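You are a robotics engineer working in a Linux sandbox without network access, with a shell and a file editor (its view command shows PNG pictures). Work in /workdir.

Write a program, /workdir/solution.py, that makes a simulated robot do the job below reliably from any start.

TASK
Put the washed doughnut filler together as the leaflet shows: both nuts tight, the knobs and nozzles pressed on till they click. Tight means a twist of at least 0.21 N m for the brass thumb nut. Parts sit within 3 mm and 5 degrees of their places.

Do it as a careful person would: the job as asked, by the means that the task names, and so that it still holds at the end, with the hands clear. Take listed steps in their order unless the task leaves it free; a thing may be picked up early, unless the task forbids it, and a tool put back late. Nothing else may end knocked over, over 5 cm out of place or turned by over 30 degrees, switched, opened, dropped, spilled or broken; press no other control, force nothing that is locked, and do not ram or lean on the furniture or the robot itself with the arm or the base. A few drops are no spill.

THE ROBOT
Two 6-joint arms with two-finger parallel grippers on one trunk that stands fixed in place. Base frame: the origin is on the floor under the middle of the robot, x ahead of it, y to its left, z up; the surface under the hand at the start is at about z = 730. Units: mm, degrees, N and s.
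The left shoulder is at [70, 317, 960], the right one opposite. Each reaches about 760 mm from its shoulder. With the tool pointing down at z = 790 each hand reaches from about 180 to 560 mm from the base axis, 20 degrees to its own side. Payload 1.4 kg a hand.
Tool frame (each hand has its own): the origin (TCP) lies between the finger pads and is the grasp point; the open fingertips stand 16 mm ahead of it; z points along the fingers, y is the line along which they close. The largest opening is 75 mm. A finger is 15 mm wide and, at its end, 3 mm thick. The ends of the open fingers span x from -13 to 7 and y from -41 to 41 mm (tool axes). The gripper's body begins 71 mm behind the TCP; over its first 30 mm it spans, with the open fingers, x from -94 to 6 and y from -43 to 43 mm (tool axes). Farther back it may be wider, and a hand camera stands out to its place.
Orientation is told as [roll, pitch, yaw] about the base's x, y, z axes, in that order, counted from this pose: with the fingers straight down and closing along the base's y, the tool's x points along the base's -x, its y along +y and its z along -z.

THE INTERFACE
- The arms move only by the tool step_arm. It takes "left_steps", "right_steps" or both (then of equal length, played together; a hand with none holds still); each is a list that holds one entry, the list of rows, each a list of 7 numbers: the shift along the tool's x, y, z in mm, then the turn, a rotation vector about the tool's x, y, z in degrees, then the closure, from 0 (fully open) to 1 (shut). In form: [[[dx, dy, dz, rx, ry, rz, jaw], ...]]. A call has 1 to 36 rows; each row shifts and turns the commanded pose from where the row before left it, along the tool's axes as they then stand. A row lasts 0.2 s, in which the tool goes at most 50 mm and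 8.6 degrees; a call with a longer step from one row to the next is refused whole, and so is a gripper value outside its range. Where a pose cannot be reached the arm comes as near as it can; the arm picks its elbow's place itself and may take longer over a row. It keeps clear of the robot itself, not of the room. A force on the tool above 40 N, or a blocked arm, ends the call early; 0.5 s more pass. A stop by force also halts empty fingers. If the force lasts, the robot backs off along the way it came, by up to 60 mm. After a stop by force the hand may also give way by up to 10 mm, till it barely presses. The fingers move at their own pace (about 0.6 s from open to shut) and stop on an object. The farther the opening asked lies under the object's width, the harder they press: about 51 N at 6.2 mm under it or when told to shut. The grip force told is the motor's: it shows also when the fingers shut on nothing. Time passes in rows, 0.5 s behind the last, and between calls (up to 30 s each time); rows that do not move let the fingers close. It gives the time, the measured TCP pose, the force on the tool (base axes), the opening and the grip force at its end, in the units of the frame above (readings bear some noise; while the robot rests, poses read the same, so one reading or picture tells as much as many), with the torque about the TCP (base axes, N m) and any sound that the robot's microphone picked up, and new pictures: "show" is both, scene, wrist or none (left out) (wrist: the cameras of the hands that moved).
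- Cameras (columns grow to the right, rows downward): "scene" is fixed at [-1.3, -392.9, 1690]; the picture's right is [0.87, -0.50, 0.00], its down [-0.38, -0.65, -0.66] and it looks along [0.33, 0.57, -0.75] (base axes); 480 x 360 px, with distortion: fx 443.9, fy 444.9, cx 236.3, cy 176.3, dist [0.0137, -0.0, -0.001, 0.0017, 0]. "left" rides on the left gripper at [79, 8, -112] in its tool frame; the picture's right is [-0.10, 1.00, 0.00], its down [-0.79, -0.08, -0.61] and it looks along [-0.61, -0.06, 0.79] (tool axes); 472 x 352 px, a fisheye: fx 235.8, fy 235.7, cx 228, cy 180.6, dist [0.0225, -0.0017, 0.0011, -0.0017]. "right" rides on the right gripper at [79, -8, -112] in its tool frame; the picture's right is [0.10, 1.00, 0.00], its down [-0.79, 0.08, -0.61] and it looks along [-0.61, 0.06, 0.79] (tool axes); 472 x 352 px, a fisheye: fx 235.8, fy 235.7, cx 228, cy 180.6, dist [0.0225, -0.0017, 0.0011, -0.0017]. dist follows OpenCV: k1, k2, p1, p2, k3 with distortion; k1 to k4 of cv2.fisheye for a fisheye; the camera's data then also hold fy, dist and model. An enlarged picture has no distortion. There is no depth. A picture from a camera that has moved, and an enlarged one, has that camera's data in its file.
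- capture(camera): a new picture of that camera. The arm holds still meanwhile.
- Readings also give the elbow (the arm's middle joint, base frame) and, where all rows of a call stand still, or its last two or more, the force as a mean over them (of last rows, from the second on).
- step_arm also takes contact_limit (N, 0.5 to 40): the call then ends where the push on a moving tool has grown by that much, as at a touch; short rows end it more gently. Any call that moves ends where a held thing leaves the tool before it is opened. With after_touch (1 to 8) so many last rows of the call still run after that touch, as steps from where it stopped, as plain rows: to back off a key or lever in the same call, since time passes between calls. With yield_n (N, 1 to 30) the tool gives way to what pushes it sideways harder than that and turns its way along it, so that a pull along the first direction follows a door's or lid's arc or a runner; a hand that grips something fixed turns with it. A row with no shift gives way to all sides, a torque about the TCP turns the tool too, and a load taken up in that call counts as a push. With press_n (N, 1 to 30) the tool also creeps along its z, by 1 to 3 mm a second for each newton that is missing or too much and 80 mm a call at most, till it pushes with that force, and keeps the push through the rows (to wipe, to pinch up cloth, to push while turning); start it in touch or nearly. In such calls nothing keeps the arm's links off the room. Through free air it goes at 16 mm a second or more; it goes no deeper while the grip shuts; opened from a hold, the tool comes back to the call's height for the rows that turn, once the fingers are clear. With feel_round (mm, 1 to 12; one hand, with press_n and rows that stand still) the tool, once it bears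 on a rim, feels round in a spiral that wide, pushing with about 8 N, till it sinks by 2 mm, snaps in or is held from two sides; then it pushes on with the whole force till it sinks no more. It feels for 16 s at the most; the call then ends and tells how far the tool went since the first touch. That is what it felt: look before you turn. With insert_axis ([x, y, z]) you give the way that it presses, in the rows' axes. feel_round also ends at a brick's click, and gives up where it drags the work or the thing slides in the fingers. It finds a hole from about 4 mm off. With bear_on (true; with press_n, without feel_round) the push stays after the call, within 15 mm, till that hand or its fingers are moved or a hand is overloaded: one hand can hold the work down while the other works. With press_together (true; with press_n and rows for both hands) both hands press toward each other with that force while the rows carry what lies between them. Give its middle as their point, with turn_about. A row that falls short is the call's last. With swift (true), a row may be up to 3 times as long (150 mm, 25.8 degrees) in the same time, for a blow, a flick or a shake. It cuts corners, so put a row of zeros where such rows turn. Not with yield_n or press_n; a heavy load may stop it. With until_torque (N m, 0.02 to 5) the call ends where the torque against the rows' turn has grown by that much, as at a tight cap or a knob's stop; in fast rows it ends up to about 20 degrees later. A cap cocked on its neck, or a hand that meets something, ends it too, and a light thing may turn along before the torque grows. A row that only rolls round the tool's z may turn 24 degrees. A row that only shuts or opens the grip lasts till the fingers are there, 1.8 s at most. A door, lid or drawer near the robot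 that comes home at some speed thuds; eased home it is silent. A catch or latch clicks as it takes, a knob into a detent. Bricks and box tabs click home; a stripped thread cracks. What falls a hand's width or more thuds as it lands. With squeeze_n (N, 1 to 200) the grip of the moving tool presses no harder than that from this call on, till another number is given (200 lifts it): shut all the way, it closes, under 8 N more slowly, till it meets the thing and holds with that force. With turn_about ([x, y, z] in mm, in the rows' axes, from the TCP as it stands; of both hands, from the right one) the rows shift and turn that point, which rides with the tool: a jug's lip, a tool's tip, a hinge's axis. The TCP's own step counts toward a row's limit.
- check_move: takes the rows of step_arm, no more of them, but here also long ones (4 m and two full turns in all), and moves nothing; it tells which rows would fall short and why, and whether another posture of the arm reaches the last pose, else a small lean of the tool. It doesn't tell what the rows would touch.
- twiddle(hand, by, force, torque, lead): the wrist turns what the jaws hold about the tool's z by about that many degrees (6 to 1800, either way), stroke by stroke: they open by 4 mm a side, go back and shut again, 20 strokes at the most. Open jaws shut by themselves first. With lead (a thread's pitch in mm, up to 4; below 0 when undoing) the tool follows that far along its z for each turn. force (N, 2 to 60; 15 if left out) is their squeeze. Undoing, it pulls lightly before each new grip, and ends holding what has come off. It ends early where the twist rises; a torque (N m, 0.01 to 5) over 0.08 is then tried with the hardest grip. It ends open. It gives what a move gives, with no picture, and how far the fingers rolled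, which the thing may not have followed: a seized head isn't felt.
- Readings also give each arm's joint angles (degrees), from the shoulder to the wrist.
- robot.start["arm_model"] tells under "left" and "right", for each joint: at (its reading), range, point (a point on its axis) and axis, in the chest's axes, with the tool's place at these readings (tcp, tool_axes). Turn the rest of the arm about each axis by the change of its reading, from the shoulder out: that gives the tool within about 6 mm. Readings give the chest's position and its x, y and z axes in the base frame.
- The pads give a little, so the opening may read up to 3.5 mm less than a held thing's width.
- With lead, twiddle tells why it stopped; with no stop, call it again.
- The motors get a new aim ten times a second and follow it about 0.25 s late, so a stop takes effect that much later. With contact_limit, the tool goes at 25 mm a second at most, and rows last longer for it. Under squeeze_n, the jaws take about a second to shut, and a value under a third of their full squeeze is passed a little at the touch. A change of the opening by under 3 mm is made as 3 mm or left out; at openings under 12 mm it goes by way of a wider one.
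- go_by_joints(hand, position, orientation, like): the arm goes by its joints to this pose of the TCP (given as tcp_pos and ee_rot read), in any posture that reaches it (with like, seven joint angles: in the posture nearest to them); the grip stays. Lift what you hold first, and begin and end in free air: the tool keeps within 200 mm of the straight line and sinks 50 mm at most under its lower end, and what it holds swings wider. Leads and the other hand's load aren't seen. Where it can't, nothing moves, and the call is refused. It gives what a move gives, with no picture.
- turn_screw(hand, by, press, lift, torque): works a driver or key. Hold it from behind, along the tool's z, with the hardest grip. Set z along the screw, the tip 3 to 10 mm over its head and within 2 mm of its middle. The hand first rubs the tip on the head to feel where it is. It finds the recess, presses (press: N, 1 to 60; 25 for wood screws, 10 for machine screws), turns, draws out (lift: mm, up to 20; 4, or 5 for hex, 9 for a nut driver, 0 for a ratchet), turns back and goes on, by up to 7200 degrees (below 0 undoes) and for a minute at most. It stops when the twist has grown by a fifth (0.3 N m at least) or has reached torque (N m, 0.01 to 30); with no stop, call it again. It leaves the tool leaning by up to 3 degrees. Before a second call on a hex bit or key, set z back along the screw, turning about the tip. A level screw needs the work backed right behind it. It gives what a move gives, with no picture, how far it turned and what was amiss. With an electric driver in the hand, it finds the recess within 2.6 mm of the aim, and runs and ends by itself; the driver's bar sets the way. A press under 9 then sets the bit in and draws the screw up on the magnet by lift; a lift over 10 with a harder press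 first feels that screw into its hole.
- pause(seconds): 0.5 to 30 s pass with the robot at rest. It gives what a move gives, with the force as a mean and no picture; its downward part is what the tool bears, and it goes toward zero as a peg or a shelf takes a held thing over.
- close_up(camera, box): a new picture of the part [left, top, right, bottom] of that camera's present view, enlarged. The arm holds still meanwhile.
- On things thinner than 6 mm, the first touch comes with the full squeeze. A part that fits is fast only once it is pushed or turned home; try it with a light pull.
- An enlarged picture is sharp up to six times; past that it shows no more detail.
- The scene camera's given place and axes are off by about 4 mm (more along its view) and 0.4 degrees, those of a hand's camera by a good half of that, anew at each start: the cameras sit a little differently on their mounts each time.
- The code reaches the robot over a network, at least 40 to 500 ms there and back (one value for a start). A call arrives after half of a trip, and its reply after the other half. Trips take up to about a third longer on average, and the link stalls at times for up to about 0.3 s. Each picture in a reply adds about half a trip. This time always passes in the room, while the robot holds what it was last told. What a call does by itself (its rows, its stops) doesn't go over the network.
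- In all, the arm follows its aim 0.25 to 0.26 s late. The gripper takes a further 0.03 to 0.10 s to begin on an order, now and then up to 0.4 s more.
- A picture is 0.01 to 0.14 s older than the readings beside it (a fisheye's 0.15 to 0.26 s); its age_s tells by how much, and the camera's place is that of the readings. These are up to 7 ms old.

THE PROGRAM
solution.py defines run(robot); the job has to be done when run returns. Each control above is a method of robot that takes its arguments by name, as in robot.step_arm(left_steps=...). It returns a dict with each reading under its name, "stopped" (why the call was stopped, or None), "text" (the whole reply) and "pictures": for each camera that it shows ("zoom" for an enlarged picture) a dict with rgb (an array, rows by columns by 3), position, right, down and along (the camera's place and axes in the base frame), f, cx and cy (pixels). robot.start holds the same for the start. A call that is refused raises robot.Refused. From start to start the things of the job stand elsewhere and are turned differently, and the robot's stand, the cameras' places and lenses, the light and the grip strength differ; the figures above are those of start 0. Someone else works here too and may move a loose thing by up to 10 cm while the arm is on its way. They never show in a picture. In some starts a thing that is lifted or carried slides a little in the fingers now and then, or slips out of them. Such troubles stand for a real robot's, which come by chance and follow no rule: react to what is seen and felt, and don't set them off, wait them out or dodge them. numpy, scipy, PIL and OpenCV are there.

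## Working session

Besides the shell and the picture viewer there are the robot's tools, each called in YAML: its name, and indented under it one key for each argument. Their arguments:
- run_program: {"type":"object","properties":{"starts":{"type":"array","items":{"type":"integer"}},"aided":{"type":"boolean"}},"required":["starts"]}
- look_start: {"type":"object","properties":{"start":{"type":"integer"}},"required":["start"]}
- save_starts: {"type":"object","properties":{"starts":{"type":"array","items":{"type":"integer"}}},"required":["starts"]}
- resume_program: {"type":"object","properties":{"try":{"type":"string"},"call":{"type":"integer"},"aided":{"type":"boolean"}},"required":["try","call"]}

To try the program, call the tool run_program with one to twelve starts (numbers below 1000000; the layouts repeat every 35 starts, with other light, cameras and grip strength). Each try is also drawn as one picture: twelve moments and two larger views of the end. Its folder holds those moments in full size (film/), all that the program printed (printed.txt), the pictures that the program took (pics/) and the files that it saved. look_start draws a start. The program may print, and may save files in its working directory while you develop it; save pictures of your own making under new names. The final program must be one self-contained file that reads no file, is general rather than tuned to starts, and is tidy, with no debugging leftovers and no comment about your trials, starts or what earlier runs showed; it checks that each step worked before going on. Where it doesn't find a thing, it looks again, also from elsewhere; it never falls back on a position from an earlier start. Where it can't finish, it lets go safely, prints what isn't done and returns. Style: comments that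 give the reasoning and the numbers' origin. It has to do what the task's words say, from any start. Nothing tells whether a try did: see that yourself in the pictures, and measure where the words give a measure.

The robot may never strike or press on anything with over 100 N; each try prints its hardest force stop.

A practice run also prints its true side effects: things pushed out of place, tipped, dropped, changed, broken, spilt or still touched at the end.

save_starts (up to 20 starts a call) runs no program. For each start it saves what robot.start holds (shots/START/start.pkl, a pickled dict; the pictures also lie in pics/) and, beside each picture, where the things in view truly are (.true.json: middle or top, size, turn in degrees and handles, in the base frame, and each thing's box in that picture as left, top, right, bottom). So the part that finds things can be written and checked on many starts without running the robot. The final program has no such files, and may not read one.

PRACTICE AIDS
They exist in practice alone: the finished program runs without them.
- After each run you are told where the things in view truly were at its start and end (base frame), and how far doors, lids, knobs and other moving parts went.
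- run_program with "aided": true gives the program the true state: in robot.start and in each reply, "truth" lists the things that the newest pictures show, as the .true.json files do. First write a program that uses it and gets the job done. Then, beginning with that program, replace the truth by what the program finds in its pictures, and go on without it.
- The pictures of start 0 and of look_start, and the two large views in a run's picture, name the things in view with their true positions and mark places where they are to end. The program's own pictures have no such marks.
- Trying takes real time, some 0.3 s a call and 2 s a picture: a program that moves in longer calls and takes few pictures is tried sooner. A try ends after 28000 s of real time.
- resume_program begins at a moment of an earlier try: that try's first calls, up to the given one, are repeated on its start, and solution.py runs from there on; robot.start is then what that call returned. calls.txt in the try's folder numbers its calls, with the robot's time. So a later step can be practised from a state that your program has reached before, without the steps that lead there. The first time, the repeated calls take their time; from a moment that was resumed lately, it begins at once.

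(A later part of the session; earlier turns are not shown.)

```bash
cd /workdir && cat src/h_grasp.py src/j_hands.py
```

```text
# ---------------------------------------------------------------------------------------------
# Grasps. A part is taken with a grasp that also suits the place it goes to; if there is none,
# it is first put down somewhere else, or another way up, by either arm.
# ---------------------------------------------------------------------------------------------
class Grasp:
    """The tool's pose in a part's frame, the width that it spans, and how far it opens for it."""

    def __init__(self, pose, width, opening, cost=0.0):
        self.pose, self.width, self.opening, self.cost = pose, width, opening, cost


@functools.cache
def grasps_of(kind):
    """The fingers close across the part's length at one of its holds, at any pitch."""
    # Where on the pads the part is pinched (x, z), and the cost: the tips are for parts that lie low.
    pinches = [(-3, 8, 0), (-1, 11.5, 0.4)] + [(0, 9.5, 0)] * (kind is NUT) + [(1, 12.5, 3)] * (kind in (BALL, NUT))
    pitches = [0] if kind is BALL else range(-170, 190, 10) if kind.is_round else range(-50, 60, 10)
    if kind is NUT:
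        pitches = [*pitches, *lattice((-45, -35, 35, 45), (0, 180)).sum(1)]
    if kind is PISTON:   # it also serves as a poker, at the very end of the arm's reach
        pitches = [*pitches, -25, -15, 15, 25]
    if kind is NOZZLE:   # there is little room between the clamp plate and the robot's stand
        pitches = [*range(-120, -50, 10), *range(-45, 50, 15), *np.arange(50, 101, 2.5), 110, 120]
    frames = [((shift(along * Z) if kind.is_round else shift(along * Y) @ turn(Z, 90)) @ turn(Y, pitch), width, cost)
              for along, width, cost in kind.holds for pitch in pitches]
    if kind in (BARREL, NUT):   # end to end, for one that lies far away
        frames.append((turn(X, 90), kind.size[2], 2))
    grasps = [Grasp(frame @ DOWN @ shift((-x, 0, -z)), width, min(75, width + play), cost + tips + tight)
              for frame, width, cost in frames for x, z, tips in pinches for play, tight in ((15, 0), (8, 1.5))]
    hands = np.array([apply(grasp.pose, HAND[:, :3] + grasp.width / 2 * HAND[:, 4:] * Y) for grasp in grasps])
    return np.array(grasps)[(gap(kind.shape.solids, hands, 50) > HAND[:, 3] - 0.6).all(1)]


# The shut fingers with the back of either one, which slopes by 9 degrees, flat on a nozzle's tip.
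PRODS = [Grasp(shift(35 * Z) @ turn(X, side * 99) @ shift((5, side * 4.5, -6)), 0, 0) for side in (1, -1)]
# The shut fingers as a thing to push with, leaning any way about their tips.
POKES = [Grasp(turn(X, roll) @ turn(Y, pitch) @ DOWN @ shift((2, 0, -13)), 0, 0)
         for roll in (0, 20, -20, 40, -40) for pitch in (0, 20, -20, 40, -40)]
# A piston that is pushed with may lean about its foot by so little.
LEANS = np.array([np.eye(4), *(turn(axis, lean) for lean in (4, 8) for axis in circle(4))])


def efforts(arm, poses, grasps, way_out, solids, wanted=True, back_off=BACK_OFF, pushed=()):
    """What each wanted grasp costs on a part at the best of these poses, and the tool pose for it.

    The part comes free by the shift `way_out`; the `pushed` solids count only before that.
    """
    tools = poses @ np.array([grasp.pose for grasp in grasps])[:, None]
    costs = 3 * (1 + tools[..., 2, 2])    # the fingers had best point down
    costs[(costs > 3.3) | (leeway(joints_of(tools, arm.shoulder)) < -4) | ~np.reshape(wanted, (-1, 1))] = np.inf
    wide, shut = np.transpose([(grasp.opening, grasp.width) for grasp in grasps])
    for lift, back, openings in (0, 0, wide), (1, 0, shut), (0, 1, wide), (0.3, 0, shut), (0, 0.4, wide), (0, 0, shut):
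        alive = np.nonzero(np.isfinite(costs))
        if not len(alive[0]) or back and not back_off:
            continue
        stations = shift(lift * way_out) @ tools[alive] @ shift(-back * back_off * Z)
        joints = arm.readings_for(stations)
        spare = arm.spare(joints)
        gaps = arm.gaps(np.nan_to_num(joints), openings[alive[0]], solids + [*pushed] * (not lift))
        cost = ((7 - gaps).clip(0) ** 2).sum(1) / 120 + (15 - spare).clip(0) ** 2 / 200
        cost += 4 * np.exp(-(norm((np.nan_to_num(joints)[:, None] - arm.snags) * LEVERS) / 60) ** 2).sum(1)
        if back == 1:   # from here the camera has to see the part
            cost += 3 * ~in_sight(solids, place_of(stations @ arm.camera.local), place_of(poses[0]))
        cost *= bool(lift or openings is wide)
        costs[alive] += np.where((spare < 0) | (gaps.min(1) < arm.margin), np.inf, cost)
    return costs.min(1), tools[np.arange(len(grasps)), costs.argmin(1)]


# ---------------------------------------------------------------------------------------------
# Taking parts and putting them in their places
# ---------------------------------------------------------------------------------------------
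IN_HAND = (2, 0.3, 2, 0.5, 3, 0.5)   # between the pads a part may slide and pitch, but little else


class Seat:
    """A place for a part, in the body's frame, with z as the way out.

    The part goes in by `depth`, is slid on with up to `force`, and is let go `short` of its place.
    A resting place is a seat without any of these, where the part may lie any way up.
    """

    def __init__(self, kind, local, depth=0.0, force=0.0, short=0.0, attitude=np.eye(4), cost=0):
        self.kind, self.local, self.attitude, self.cost = kind, local, attitude, cost
        self.depth, self.force, self.short = depth, force, short
        self.part, self.needs_click = None, kind in (KNOB, NOZZLE)


class Hands(Bench):
    def mouth(self, seat):
        return self.body.pose @ seat.local

    def above(self, seat, height, off=(0, 0)):
        """The pose of a part at a height over its seat."""
        return self.mouth(seat) @ shift((*off, height)) @ seat.attitude

    def offset(self, part, seat):
        """Where a part is, counted from its seat."""
        return place_of(inverse(self.mouth(seat)) @ part.pose)

    def skew(self, part, seat):
        goal = self.above(seat, 0)
        return norm(turn_of(inverse(self.spun_like(part, goal)) @ part.pose))

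    def is_in(self, part, seat):
        """Whether a part has gone into its seat, if not all the way."""
        *off, height = self.offset(part, seat)
        return seat.depth and norm(off) < 4.5 and height < seat.depth - 3 and self.skew(part, seat) < 8

    @staticmethod
    def spun_like(part, goal):
        """Of all poses that look like the goal, the one that the part comes to by the least turn."""
        pose = part.pose
        if part.kind is BALL:
            wanted = pose.copy()
        elif part.kind.is_round:
            wanted = swing(pose[:3, 2], goal[:3, 2]) @ pose
        else:
            wanted = min(goal @ part.kind.spins, key=lambda spun: norm(turn_of(inverse(spun) @ pose)))
        wanted[:3, 3] = place_of(goal)
        return wanted

    def aim(self, arm, goal):
        """The tool pose that brings the held part to a pose."""
        return self.spun_like(arm.load, goal) @ inverse(arm.load.local)

    def release_height(self, arm, seat):
        """A ball that has slid up between the pads is let go that much higher, or the fingers would jam."""
        slid = place_of(arm.load.pose) - place_of(arm.hand.pose @ inverse(arm.load.grasp.pose))
        return seat.short + max(slid[2], 0) * (seat.kind is BALL and seat.depth > 0)

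    def seat_efforts(self, arm, part, seat, grasps, wanted=True):
        # Between the spigots and the robot's own stand, the hand has to make do with less room.
        ahead, back_off = (7, 25) if seat.kind is NOZZLE and seat.depth else (12, BACK_OFF)
        way_out, solids = (seat.depth - seat.short + ahead) * self.mouth(seat)[:3, 2], self.scene.solids([part])
        return efforts(arm, self.above(seat, seat.short) @ part.kind.spins, grasps, way_out, solids, wanted, back_off)

    def pick(self, arm, part, grasp, tool, doubt):
        """Go to a part, see just where it is, and grip it."""
        arm.grip(grasp.opening)
        skin, eye = apply(part.pose, part.shape.skin), place_of(tool @ shift(-BACK_OFF * Z) @ arm.camera.local)
        hidden = doubt is not SUNK and in_sight(self.scene.solids([part]), skin, eye).mean() < 0.55
        if hidden or doubt is not SUNK and angle(eye - place_of(part.pose), Z) > 55:
            self.look_over(part, doubt)
            doubt = SEATED    # known that well now
        if arm is self.right:    # it seldom works, so it first learns its own errors from wide views
            for spot in place_of(self.flat_tray.pose), place_of(part.pose):
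                self.go_to_see((spot + 30 * Z + 20 * circle(5), Z), arm=arm, stay=False)
                self.look(arm)
        arm.travel(tool @ shift(-BACK_OFF * Z))
        if hidden:
            self.look(arm)
        else:
            self.confirm(arm, part, doubt)
        spins = part.pose @ part.kind.spins @ grasp.pose
        planned = tool  # dev
        tool = spins[np.argmin(norm(turn_of(inverse(spins) @ tool)))]
        room = arm.gaps(arm.readings_for(tool), grasp.opening, self.scene.solids([part])).min()
        note("pick", part, tool, twist_between(planned, tool, place_of(tool)), room)
        if room < -1:
            raise Mishap(f"the {part.kind.name} lies otherwise than it seemed")
        arm.settle(tool @ shift(-25 * Z), 3)
        try:
            arm.settle(tool, 1.3)
            arm.grip(0)
            note("gripped", arm.opening, grasp.width)
            if not -min(5, 0.6 * grasp.width) < arm.opening - grasp.width < 2.5:
                raise Mishap(f"the fingers missed the {part.kind.name}")
        except Mishap:
            arm.back_off(max(grasp.opening, arm.opening + 8))
            raise
        arm.load, part.grasp, part.gripped = part, grasp, arm.opening
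        # The pads centre and square the part between them; along them it stays where it was.
        off = place_of(inverse(arm.hand.pose) @ part.pose) - place_of(inverse(grasp.pose))
        self.scene.reset(part, arm.hand, shift(off * [1, 0, 1]) @ inverse(grasp.pose), IN_HAND)

    def look_close(self, arm, seat, slide=4):
        """Enlarged looks at the held part and its seat. The part may have slid and pitched that far."""
        part = arm.load
        poses = np.array([part.pose, self.above(seat, seat.depth / 2)])
        points, steps = apply(poses, part.shape.hull).reshape(-1, 3), np.arange(-slide, slide + 0.1, 0.8)
        views = [self.look(arm, points, [part]), *self.side_views(part, points)]
        pitches = np.outer(range(-slide, slide + 1, 4), Y)
        return refit(self.scene, part, IN_HAND, views, lattice(steps, [0], steps), pitches)

    def bring(self, arm, seat):
        """Carry the held part to just before its seat, and see how it lies in the fingers."""
        part = arm.load
        costs, tools = self.seat_efforts(arm, part, seat, [part.grasp])
        if not np.isfinite(costs[0]):
            raise Mishap(f"the {part.kind.name} cannot be brought there as it is held")
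        ahead = np.outer(np.add((16, 13, 10, 7), seat.depth - seat.short), self.mouth(seat)[:3, 2])
        arm.travel(arm.first_free(shift(ahead) @ tools[0]))
        self.look(arm, without=[part])
        plain = PLAIN * part.kind.is_round    # the fingers hide most of a slab's edges
        if self.look_close(arm, seat, 12) < plain:
            self.look_close(arm, seat, 24)
        hovers = [self.aim(arm, self.above(seat, seat.depth + more)) for more in (7, 5.5, 4)]
        arm.glide(arm.first_free(np.array(hovers)), 8)
        if self.look_close(arm, seat) < plain and seat.depth:
            raise Mishap(f"the {part.kind.name} is not held as it seemed")
        goal = self.aim(arm, self.above(seat, self.release_height(arm, seat)))
        room = arm.gaps(arm.readings_for(goal), arm.opening, self.scene.solids([part])).min()
        note("inhand", twist_between(inverse(part.grasp.pose), part.local, place_of(part.local)), room)
        if room < -3:
            raise Mishap(f"the {part.kind.name} has slid too far in the fingers")

    def lean(self, arm, tool, force, point, pace):
        """Send the tool to a pose, and have it push on from there with a force at a point."""
        goal, onward = arm.readings_for(np.array([tool, shift(4 * unit(force)) @ tool]))
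        arm.steer([goal + arm.sag() + (3 * (onward - goal)).clip(-FRICTION, FRICTION) + arm.give(force, point)], pace)

    def push(self, arm, seat, height, force, pace=4, off=(0, 0)):
        """Push the held part toward a height over its seat. Gives the height that it gets to."""
        inward = -self.mouth(seat)[:3, 2]
        tip = place_of(arm.load.pose) + seat.kind.size[2] / 2 * inward
        self.lean(arm, self.aim(arm, self.above(seat, height, off)), force * inward, tip, pace)
        return self.offset(arm.load, seat)[2]

    def enter(self, arm, seat):
        """Tap the held part lightly on its seat's mouth, at and round the aim, till it goes in."""
        # A nut's countersunk mouth may rest on the stud's round tip 5 mm down, and fall off it again.
        top, deep = seat.depth, seat.depth - (5.8 if seat.kind is NUT else 3.5)
        for count, off in enumerate([0 * X] * 2 + [*(1.3 * circle(4)), 0 * X, *(2.4 * circle(6))]):
            if count in (2, 6):
                self.look_close(arm, seat)
            arm.settle(self.aim(arm, self.above(seat, top + 2.5, off[:2])), 0.8, 3)
            hover = self.offset(arm.load, seat)  # dev
            height = self.push(arm, seat, deep - 0.5, 1.5, off=off[:2])
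            if deep <= height < deep + 2.5:    # it may be in, and only rubbing
                height = self.push(arm, seat, deep - (3 if seat.kind is NUT else 1.5), min(seat.force, 5), off=off[:2])
            note("tap", off, hover, self.offset(arm.load, seat), arm.reply["left_contact_force"])
            if height < deep:
                return
            top = max(seat.depth, height)
            arm.glide(self.aim(arm, self.above(seat, top + 6)))
        if seat.kind is KNOB and arm.load.has_fallen:    # its ends look much alike
            arm.load.local = arm.load.local @ turn(X, 180)
        raise Mishap(f"the {seat.kind.name} does not go in")

    def slide(self, arm, seat):
        """Push the held part on, harder whenever it stops, up to the seat's force."""
        force, height = 2, self.offset(arm.load, seat)[2]
        while True:
            before, height = height, self.push(arm, seat, max(height - 10, min(height, seat.short) - 1), force, 6)
            note("slide", force, self.offset(arm.load, seat), self.skew(arm.load, seat), arm.reply["left_contact_force"])
            if before - height < 3 or height < -3:
                if force >= seat.force:
                    break
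                force = min(force + 4, seat.force)
        if seat.kind is NUT and height < -6.5:    # only its boss takes the thread
            arm.load.local = arm.load.local @ shift(5 * Z) @ turn(X, 180)
            raise Mishap("the nut is upside down")
        # Any part is seen to in the next look, but a nozzle that is not on up to its catch would fall off.
        if seat.kind is NOZZLE and seat.depth:
            self.look_close(arm, seat)
            if self.offset(arm.load, seat)[2] > seat.short + 2:    # it has slid in the fingers instead
                self.push(arm, seat, seat.short - 1, seat.force, 6)
                self.look_close(arm, seat)
            height = self.offset(arm.load, seat)[2]
            note("on", self.offset(arm.load, seat), self.skew(arm.load, seat))
        if height > seat.short + (4 if seat.kind is NOZZLE else 9):
            raise Mishap(f"the {seat.kind.name} sticks on its way in")

    def click(self, arm, seat, point):
        """Thrust at a part that the hand bears on, till it clicks. That takes some 15 N."""
        clicks = arm.clicks
        for force in 13, 17, 21:
            if arm.clicks == clicks:
                arm.thrust(-force * self.mouth(seat)[:3, 2], point)
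                note("thrust", force, arm.clicks - clicks, arm.hand.pose)
        seat.needs_click = arm.clicks == clicks

    def prod(self, arm, part, seat):
        """Click a nozzle home with the flat back of a finger, where a grip has no room to do it."""
        inward, pose = -self.mouth(seat)[:3, 2], self.above(seat, self.offset(part, seat)[2])
        costs, tools = efforts(arm, pose @ part.kind.spins, PRODS, -12 * inward, self.scene.solids([part]))
        if not np.isfinite(costs.min()):
            raise Mishap("there is no room to push the nozzle")
        tool, tip = tools[costs.argmin()], place_of(pose) - part.kind.size[2] / 2 * inward
        note("prod", costs, tool)
        if arm.gaps(arm.joints, 0, self.scene.solids()).min() < 3:    # the nozzle is still between the fingers
            self.go_to_see((apply(pose, part.shape.skin), Z), within=part, stay=False)
        arm.grip(0, 20)
        arm.travel(shift(-12 * inward) @ tool @ shift(-25 * Z))
        self.look(arm)
        arm.settle(shift(-6 * inward) @ tool, 2)
        try:
            self.lean(arm, tool, 3 * inward, tip, 6)
            touch = twist_between(tool, arm.hand.pose, tip)[:3]
            note("touch", touch)
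            if touch @ inward > 9:
                raise Mishap("the finger missed the nozzle")
            self.click(arm, seat, tip)
        finally:
            arm.glide(shift(-12 * inward) @ tool)
            arm.glide(shift(-12 * inward) @ tool @ shift(-25 * Z))

    def put(self, arm, seat):
        """Put the held part in a seat and let go of it."""
        part = arm.load
        if not self.is_in(part, seat):
            self.bring(arm, seat)
            if seat.force:
                self.enter(arm, seat)
        if seat.force:
            self.slide(arm, seat)
            if part.kind is KNOB and seat.needs_click:
                self.click(arm, seat, place_of(part.pose))
        else:
            arm.settle(self.aim(arm, self.above(seat, self.release_height(arm, seat) or 2.5)), 1.5)
            if not seat.short:   # till the bench takes its weight
                self.push(arm, seat, -0.5, part.kind.weight + 0.3)
        self.scene.set_down(part, self.above(seat, seat.short * bool(seat.force)), SUNK)
        arm.load, part.lie = None, LEVEL
        arm.back_off(part.grasp.opening)
```

```bash
cd /workdir && cat src/k_job.py
```

```text
# ---------------------------------------------------------------------------------------------
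# The job
# ---------------------------------------------------------------------------------------------
PITCH = 1.25          # of the studs' M8 thread
NUT_START = 150.8     # a nut's middle where its thread meets the stud's
NUT_TIGHT = 143.0     # and where it stands on the plate


def leaflet_seats():
    """The leaflet's steps, in its order. Heights are those of the parts' middles."""
    def row(kind, ys, z, *numbers):
        return [Seat(kind, shift((0, y, z)), *numbers) for y in ys]
    # The fingers do not fit into a valve seat, so a ball is let go at its mouth. A nozzle holds
    # on by itself 5 mm before its click, which is as near as the hand may come to the plate.
    return (row(BALL, ROW, 56, 34, 0, 29) + row(BARREL, ROW, 97, 8, 5) + row(PLATE, [0], 129, 29, 6)
            + row(NUT, STUDS, NUT_START, 8, 3) + row(PISTON, ROW, 130.3, 64, 10) + row(BAR, [0], 172.2, 24, 6)
            + row(KNOB, ROW, 191, 11.5, 2)
            + [Seat(NOZZLE, shift((-71.5, y, 50.6)) @ turn(Y, -90), 16.5, 6, 5) for y in ROW])


class Job(Hands):
    def __init__(self, robot):
        super().__init__(robot)
        self.seats = leaflet_seats()
        self.nuts = [seat for seat in self.seats if seat.kind is NUT]

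    def prepare(self, whim):
        """Find the filler, its trays and its parts. A part that is missed is looked for again in its turn."""
        self.left.relax()
        self.right.relax()
        if self.leaflet not in self.scene.things:
            self.find_fixtures()
            self.left.park()    # out of the watcher's way, whose place is told from the filler and the trays
            self.look(self.watcher, apply(self.body.pose, 190 * circle(8) + 50 * Z))
        for _ in range(2):
            if any(self.lost(kind) for kind in KINDS):
                self.find_parts(KINDS)

    # ----- Choosing what to take, and how
    def loose(self, kind):
        placed = [seat.part for seat in self.seats]
        return [part for part in self.parts if part.kind is kind and part in self.scene.things and part not in placed]

    def resting_places(self, part, shunned=None):
        """The empty holders, and the clearest spots of the bench with each way the part can lie."""
        kind, to_body = part.kind, inverse(self.body.pose)
        solids = self.scene.solids([part]) + STAND.solids
        raised = [solid for solid in solids if place_of(solid[0])[2] > BENCH]
        rests = []    # pose, depth and cost
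        if kind in (NOZZLE, PISTON) and not shunned:
            rests = [(pose, 14 * (kind is PISTON), 0) for pose in self.holders(kind)]
        places = apply(self.body.pose, lattice(range(-130, 260, 15), range(-420, 440, 15), [0]))
        if shunned:
            places = places[norm(places - place_of(shunned.pose)) > 190]
        room = gap(raised, places + 10 * Z, 150) - np.abs(norm((places - self.left.shoulder)[:, :2]) - 340) / 3
        for i in peaks(room + 30, places, 4, 100):
            for rest in kind.rests if kind.is_round else kind.rests[:1]:
                lies = kind.is_round and abs(rest[2, 2]) < 0.5    # and so it may roll
                for yaw in range(0, 360, 30) if lies else [0] if kind.is_round else range(0, 180, 30):
                    pose = shift(places[i] + kind.height(rest) * Z) @ turn(Z, yaw) @ rest
                    if gap(raised, apply(pose, kind.shape.hull)).min() > 12:
                        rests.append((pose, 0, 1 + 2 * lies))
        return [Seat(kind, shift(place_of(local)), depth, 3 * (depth > 0), 0, shift(-place_of(local)) @ local, cost)
                for local, depth, cost in ((to_body @ pose, depth, cost) for pose, depth, cost in rests)]

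    def taking(self, arm, part, pose=None, without=(), limit=np.inf):
        """What it costs to take a part with each of its grasps that costs under a limit, and the tool poses."""
        grasps = grasps_of(part.kind)
        extra, solids = np.array([grasp.cost for grasp in grasps]), self.scene.solids([part, *without])
        poses = (part.pose if pose is None else pose) @ part.kind.spins
        costs, tools = efforts(arm, poses, grasps, part.kind.lift, solids, extra < limit)
        return costs + extra, tools

    def plan(self, parts, seat, whim, shunned=None):
        """The cheapest first move of one of these parts to the seat: (arm, part, grasp, tool, where to).

        Without a seat, the part is to be put down away from the shunned one. A whim adds chance
        to the costs, so that a step that went wrong is tried another way.
        """
        grasps, plans = grasps_of(parts[0].kind), [(np.inf,)]
        extra = np.array([grasp.cost for grasp in grasps])
        seating = self.seat_efforts(self.left, parts[0], seat, grasps)[0] if seat else 0 * extra
        if not np.isfinite(seating).any():
            return None
        usual = np.isfinite(seating) & (extra < extra[np.isfinite(seating)].min() + 3)    # for a second taking
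        # The usual ways are tried first: (arm, by way of a resting place, dearest grasp, good enough).
        ways = ((self.left, False, 3, 8), (self.left, True, 3, 14), (self.left, False, 99, 14),
                (self.left, True, 99, 20), (self.right, True, 99, np.inf))
        for arm, staged, limit, enough in ways:
            for part in parts if seat or staged else []:
                taking, tools = self.taking(arm, part, limit=limit)
                taking += whim * (self.chance.random(len(grasps)) + self.chance.random())
                taking -= 20 * bool(seat and self.is_in(part, seat))    # it only needs pressing home
                for place in self.resting_places(part, shunned) if staged and np.isfinite(taking).any() else [seat]:
                    first, then = taking + seating, 0
                    if place is not seat:
                        first = taking + self.seat_efforts(arm, part, place, grasps, np.isfinite(taking))[0]
                        wanted = usual & (first.min() + 2 + place.cost < min(plans)[0])
                        retaking = extra + self.seat_efforts(self.left, part, place, grasps, wanted)[0]
                        then = 2 + place.cost + (retaking + seating).min()
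                    best = first.argmin()
                    plans.append((first[best] + then, len(plans), arm, part, grasps[best], tools[best], place))
            cost, *plan = min(plans)
            if cost < enough + 2 * whim:
                note("plan", plan[1].side, staged, cost, plan[2], plan[3].pose, self.above(plan[5], 0))
                return plan[1:]

    def detour(self, parts, seat, whim):
        """The first of up to four moves to the seat, for a part that has to be turned over by stages."""
        arm, grasps = self.left, grasps_of(seat.kind)
        extra = np.array([grasp.cost for grasp in grasps])
        for part in parts:
            taking, tools = self.taking(arm, part)
            if not np.isfinite(taking).any():
                continue
            places = self.resting_places(part)
            putting = np.array([self.seat_efforts(arm, part, place, grasps)[0] for place in places])
            stop = np.array([2 + place.cost + whim * self.chance.random() for place in places])
            onward = seating = self.seat_efforts(arm, part, seat, grasps)[0]    # to the end, with each grasp
            for _ in range(3):
                by_way_of = putting + (stop + (putting + extra + onward).min(1))[:, None]
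                onward = np.minimum(seating, by_way_of.min(0))
            place, best = np.unravel_index((taking + by_way_of).argmin(), by_way_of.shape)
            note("plan", "left", True, taking[best] + by_way_of[place, best], part, grasps[best].pose, "detour")
            if np.isfinite(taking[best] + by_way_of[place, best]):
                return arm, part, grasps[best], tools[best], places[place]

    def find_again(self, parts, holes=()):
        """Look afresh for parts that have gone astray: near where they were last, then all over the bench."""
        for part, middle in [(part, place_of(part.pose)) for part in parts if part.parent]:
            if part not in self.scene.things:
                self.views = []
                self.find_parts([part.kind], middle, 140, holes)
        if any(part not in self.scene.things for part in parts):
            self.find_parts({part.kind for part in parts}, holes=holes)

    def take(self, arm, part, grasp, tool, seat=None):
        """Grip a part and lift it, unless it is in its seat already."""
        is_in = seat and self.is_in(part, seat)
        self.pick(arm, part, grasp, tool, SUNK if is_in else part.lie)
        if not is_in:    # less high under an overhang
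            shares = np.linspace(0.2, 1, 5)
            lifted = shift(np.outer(shares, part.kind.lift)) @ arm.hand.pose
            room = arm.gaps(np.nan_to_num(arm.readings_for(lifted)), arm.opening, self.scene.solids([part]), True)
            arm.glide(lifted[np.argmax(room.min(1).clip(max=4) + shares)])

    def transfer(self, parts, seat, whim, shunned=None):
        """Bring one of these parts to a seat, or else aside, whatever has to be done first. Gives the part."""
        for _ in range(10):
            if any(part not in self.scene.things for part in parts):
                raise Mishap(f"a {parts[0].kind.name} is not to be seen")
            plan = self.plan(parts, seat, whim, shunned)
            if not plan and seat and self.left.margin <= GRAZING:
                plan = self.detour(parts, seat, whim)
            if not plan:
                self.make_room(parts, whim, shunned)
                continue
            arm, part, grasp, tool, place = plan
            self.take(arm, part, grasp, tool, seat)
            self.put(arm, place)
            if place is not seat:
                self.look_over(part, LEVEL)
            if place is seat or not seat:
                return part
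        raise Mishap(f"no {parts[0].kind.name} comes to lie as needed")

    # ----- Parts that the hand cannot get at
    def make_room(self, parts, whim, shunned):
        """Put aside one loose part that is in the way of these. If none is, push one of them into the open."""
        options = []
        for part in parts:
            others = [other for kind in KINDS for other in self.loose(kind) if other not in (part, shunned)]
            others = sorted((other for other in others if norm(place_of(other.pose) - place_of(part.pose)) < 260),
                            key=lambda other: -norm(place_of(other.pose) - place_of(part.pose)))
            least = self.taking(self.left, part, without=others)[0].min()
            for other in others if np.isfinite(least) else []:   # leave as many as may stay
                rest = [one for one in others if one is not other]
                if self.taking(self.left, part, without=rest)[0].min() < least + 3:
                    others = rest
            if others and np.isfinite(least):
                options.append((len(others), len(options), others[-1], part))
        note("room", [(option[0], option[2]) for option in options])
        if options:
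            self.transfer([min(options)[2]], None, whim, min(options)[3])
        elif self.left.margin > GRAZING:
            self.left.margin = self.right.margin = GRAZING
        else:
            self.sweep(parts[self.chance.integers(len(parts))])

    def pokes(self, part, way, poker, grasps):
        """What it costs to push a part this way with each grasp of a poker, and the tool poses."""
        kind, solids = poker.kind if poker else TIPS, self.scene.solids([part, poker])
        own, raised = part.shape.solids_at(part.pose), [solid for solid in solids if place_of(solid[0])[2] > BENCH]
        across, offsets = np.cross(Z, way), apply(part.pose, part.shape.hull) - place_of(part.pose)
        # The poker stands 5 mm behind the part, with its foot 4.5 mm over the part's; off centre along a wall.
        behind = 5 + kind.size[0] / 2 - (offsets[np.abs(offsets @ across) < kind.size[0] / 2 + 8] @ way).min()
        feet = place_of(part.pose) - behind * way + (4.5 - part.kind.height(part.pose)) * Z
        stances = shift(feet + np.outer((0, 3, -3, 6, -6), across))[:, None] @ LEANS[:None if poker else 1]
        stances = stances @ shift(kind.size[2] / 2 * Z)
        hulls = apply(stances, kind.shape.hull)
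        rooms = np.min([gap(own, hulls, 3), *(gap(raised, hulls + far * way, 3) for far in range(0, 41, 8))], (0, -1))
        stances = stances[rooms.argmax(0), range(rooms.shape[1])][rooms.max(0) > rooms.max() - 1]
        shut = [Grasp(grasp.pose, grasp.width, grasp.width) for grasp in grasps]
        costs, tools = efforts(self.left, (stances[:, None] @ kind.spins).reshape(-1, 4, 4), shut, 38 * way, solids,
                               rooms.max() > 0.5, 0, own)
        return costs + 3 - rooms.max(), tools

    def plan_push(self, part, poker=None, grasps=POKES, extra=0):
        """The best way to push a part into the open with a poker or the fingertips: (way, grasp, tool)."""
        raised = [solid for solid in self.scene.solids([part, poker]) if place_of(solid[0])[2] > BENCH]
        hull, plans, pokes = apply(part.pose, part.shape.hull), [(np.inf,)], {}
        for far in range(30, 181, 25):
            for i, way in enumerate(circle(24)):
                track = hull + np.linspace(0, far, far // 8)[:, None, None] * way
                if np.isfinite(pokes.get(i, [0])[0]).any() and (gap(raised, track) > gap(raised, hull, 3) - 1).all():
                    then = self.taking(self.left, part, shift(far * way) @ part.pose, [poker], 3)[0].min()
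                    if then + far / 25 < min(plans)[0]:
                        costs, tools = pokes[i] = pokes.get(i) or self.pokes(part, way, poker, grasps)
                        best = (costs + extra).argmin()
                        plans.append((then + far / 25 + (costs + extra)[best], len(plans), way, best, tools[best]))
            if min(plans)[0] < 6 + far / 15:
                break
        note("push", "piston" if poker else "tips", min(plans)[0], far, min(plans)[2:4])
        return min(plans)[2:] if np.isfinite(min(plans)[0]) else None

    def take_poker(self, part):
        """Take a piston as a longer finger, held so that it can push this part."""
        arm, grasps = self.left, grasps_of(PISTON)
        options = [(*self.taking(arm, poker, limit=2), poker) for poker in self.loose(PISTON) if poker is not part]
        for costs, tools, poker in sorted(options, key=lambda option: option[0].min()):
            usable = np.flatnonzero(np.isfinite(costs))
            push = len(usable) and self.plan_push(part, poker, grasps[usable], costs[usable])
            if push:
                return self.take(arm, poker, grasps[usable[push[1]]], tools[usable[push[1]]])

    def sweep(self, part):
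        """Push a part out of a nook with the fingertips or, where the hand has no room, with a piston."""
        arm = self.left
        for _ in range(12):
            push = self.plan_push(part, arm.load, [arm.held()] if arm.load else POKES)
            if not push:
                if arm.load:    # it is to be held another way
                    self.clear_hand(arm)
                    continue
                self.take_poker(part)
                if arm.load:
                    continue
                self.scene.lose(part)    # another look may tell otherwise
                raise Mishap(f"the {part.kind.name} lies where it cannot be got at")
            way, _, tool = push
            lifts = shift(np.outer((25, 15, 8, 0), Z))
            if not arm.load:
                arm.grip(0, 20)
            arm.travel(arm.first_free(lifts @ tool))
            self.look(arm)
            arm.settle(tool, 1.5)
            # Round on round, the part would slip aside on a longer push. Going slowly lets no ball run on.
            arm.glide(shift(35 * way) @ tool, 2)
            self.scene.set_down(part, shift(30 * way) @ part.pose, part.lie)
            arm.glide(arm.first_free(lifts @ shift(26 * way) @ tool))
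            with contextlib.suppress(Mishap):
                self.look_over(part, part.lie)
            self.find_again([part])
            if part not in self.scene.things or self.taking(arm, part, without=[arm.load], limit=3)[0].min() < 6:
                break
        self.clear_hand(arm)

    # ----- One step of the leaflet
    def fill(self, seat, whim):
        """One part of one step of the leaflet."""
        astray = [part for kind in KINDS for part in self.lost(kind) if part.parent or kind is seat.kind]
        self.find_again(astray, [self.above(seat, 0)] if seat.force else [])
        if not self.loose(seat.kind):
            raise Mishap(f"no {seat.kind.name} is to be seen")
        there = [part for part in self.loose(seat.kind) if self.is_in(part, seat)]
        if there and seat.kind in (BALL, NOZZLE):    # left by an earlier try; these are not gripped again
            part = there[0]
            self.go_to_see((place_of(part.pose) + 8 * Z + 3 * circle(5), Z))
        else:
            part = self.transfer(there or self.loose(seat.kind), seat, whim)
        if part.kind is NOZZLE and seat.needs_click:
            self.confirm(self.left, part, SUNK)
            note("half on", self.offset(part, seat), self.skew(part, seat))
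            if not self.is_in(part, seat):
                raise Mishap("the nozzle is not on its spigot")
            self.prod(self.left, part, seat)
            if not seat.needs_click:
                self.scene.set_down(part, self.above(seat, 0), SUNK)
        self.check(seat, part)

    def check(self, seat, part):
        """Look at a part that has just been put in its seat, and take it as done if it sits well."""
        arm, scene = self.left, self.scene
        if part.kind is BALL:   # it shows only as a red spot at the bottom of its seat
            self.look(arm)
            top = place_of(part.pose) + 8 * Z + 3 * circle(8)
            redness = self.picture(arm, top).tint(top, RED).mean()
            note("ball", redness)
            if redness < 0.3:
                scene.lose(part)
                raise Mishap("the ball is not in its seat")
        else:
            if part.kind is BARREL:
                self.tell_ends(part, SUNK)
            else:
                self.confirm(arm, part, SUNK)
            note("placed", self.offset(part, seat), self.skew(part, seat))
            *off, height = self.offset(part, seat)
            # One look is good to 3 mm; a part that has missed its seat stands 8 mm high or more.
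            if norm(off) > 4.5 or height > 5.5 or self.skew(part, seat) > 5:
                raise Mishap(f"the {part.kind.name} does not sit right")
            if seat.needs_click:
                raise Mishap(f"the {part.kind.name} has not clicked")
        scene.set_down(part, self.above(seat, 0), (0.4, 0.4, 0.4, 0.3, 0.3, 0.3))
        seat.part = part

    def clear_hand(self, arm, seat=None, whim=0):
        """Put down what the hand holds, drawing it out first if it is partly in the seat."""
        part = arm.load
        if part and seat and norm(self.offset(part, seat)[:2]) < 15:
            outs = (np.array([16, 11, 6]) + seat.depth - self.offset(part, seat)[2]).clip(0)
            arm.glide(arm.first_free(shift(np.outer(outs, self.mouth(seat)[:3, 2])) @ arm.hand.pose))
        if part:
            part.grasp = arm.held()
            places = self.resting_places(part)
            for short in 0, 3, 7, 15:    # fingers that reach lower than the part have to let it go from above
                for place in places:
                    place.short, place.force = short, place.force * (not short)
                costs = [place.cost + self.seat_efforts(arm, part, place, [part.grasp])[0][0] for place in places]
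                if np.isfinite(min(costs)):
                    break
            self.put(arm, places[np.argmin(costs + whim * self.chance.random(len(costs)))])

    # ----- The nuts
    def over_nut(self, seat, rolls, heights):
        """Tool poses in line with a nut's stud, rolled clockwise. The pads then span the nut's rim."""
        mouth = self.mouth(seat)
        facing = np.degrees(np.arctan2(*(place_of(mouth) - self.left.shoulder)[1::-1])) - turn_of(mouth)[2]
        return mouth @ shift(np.multiply.outer(np.add(heights, 12), Z)) @ turn(Z, facing - rolls) @ DOWN @ shift(2 * X)

    def half_turns(self, seat, most, twist=None):
        """Turn a nut down by half turns: lightly, or with the hardest grip till it takes a twist."""
        arm, nut, rolls = self.left, seat.part, np.linspace(-90, 90, 19)
        arm.grip(42)
        arm.travel(self.over_nut(seat, -90, self.offset(nut, seat)[2] + 25))
        self.look(arm)
        self.look(arm, apply(nut.pose, nut.shape.hull))
        try:
            for count in range(most):
                height = self.offset(nut, seat)[2]
                if count:
                    arm.follow(arm.readings_for(self.over_nut(seat, rolls[::-1], height)), 100, swift=True)
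                arm.settle(self.over_nut(seat, -90, height), 1.3, 2)
                arm.grip(0, 200 if twist else 12)
                if not 23 < arm.opening < 31:
                    raise Mishap("the fingers missed the nut")
                heights = np.maximum(height - (rolls + 90) / 360 * PITCH, NUT_TIGHT - NUT_START)
                aims = arm.readings_for(self.over_nut(seat, rolls, heights))
                aims += arm.sag() + arm.give(-1.5 * Z, place_of(nut.pose))    # a light push starts the thread
                if not twist:
                    arm.steer(aims, 100, swift=True, until_torque=0.25)
                elif self.twist(aims, twist):
                    return
                self.scene.set_down(nut, self.above(seat, heights[-1]), (0.3, 0.3, 0.1, 0.3, 0.3, 0))
                arm.grip(42)
            if twist:
                raise Mishap("the nut does not get tight")
        finally:
            arm.back_off(42)

    def twist(self, aims, wanted):
        """Roll the gripped nut through these aims in small steps, till it takes the wanted twist."""
        arm, at, felt = self.left, 0.0, 0.0
        while at < len(aims) - 1:
            at = min(at + (1.2 if felt < 0.15 else 0.6), len(aims) - 1)    # 12 or 6 degrees
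            arm.steer([np.array([np.interp(at, range(len(aims)), angles) for angles in aims.T])], 20)
            # The last joint's spring tells the twist, less 0.9 degrees of friction; so does its motor.
            felt = (STIFFNESS[5] * (arm.joints[5] - arm.aims[5] - 0.9) + arm.reply["left_wrist_torque"][2]) / 2
            note("twist", at, felt, arm.aims[5] - arm.joints[5], arm.reply["left_wrist_torque"][2], arm.opening)
            if felt > wanted:
                return True

    def steps(self):
        """The steps of the job in order, as (what it is, its seat, what to call with a whim)."""
        yield "find the parts", None, self.prepare
        for seat in self.seats:
            yield f"put on a {seat.kind.name}", seat, functools.partial(self.fill, seat)
            if seat is self.nuts[-1]:
                # One nut alone would lever the plate up, so both are first run down to 1 mm over it.
                for nut in self.nuts:
                    yield "run a nut down", nut, lambda whim, nut=nut: self.half_turns(nut, round(
                        (self.offset(nut.part, nut)[2] + NUT_START - NUT_TIGHT - 1) / (PITCH / 2)))
                # 0.21 N m are asked; the grip turns over the nut's corners at about 0.5.
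                for nut, twist in zip(self.nuts + self.nuts[:1], (0.2, 0.36, 0.36)):
                    yield "tighten a nut", nut, lambda whim, nut=nut, twist=twist: self.half_turns(nut, 14, twist)

    def persist(self, seat, action, tries=8):
        """Do a step, and again another way as long as it goes wrong."""
        for count in range(tries):
            try:
                for arm in self.left, self.right:
                    arm.margin = np.interp(count, (1, 4), (CLEAR, GRAZING))
                    self.clear_hand(arm, seat, count)
                return action(2.0 * min(count, 4))
            except (Mishap, ValueError) as mishap:    # the latter comes of a fit or a pose that is degenerate
                note("MISHAP", mishap, traceback.format_exc() * isinstance(mishap, ValueError))
                if count == tries - 1:
                    raise Mishap(mishap) from None
                print(f"Trying again because {mishap}.")

    def withdraw(self):
        """Put down whatever is held, and take the hands out of the way."""
        for arm in self.left, self.right:
            with contextlib.suppress(Mishap):
                self.persist(None, lambda whim: arm.park(), 3)


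def run(robot):
    job = Job(robot)
    steps = list(job.steps())
    try:
        while steps:
            job.persist(*steps[0][1:])
            steps.pop(0)
        print("The filler is put together.")
    except Mishap as mishap:
        print(f"Stopped because {mishap}. Not done: " + "; ".join(step[0] for step in steps))
    finally:
        job.withdraw()
```

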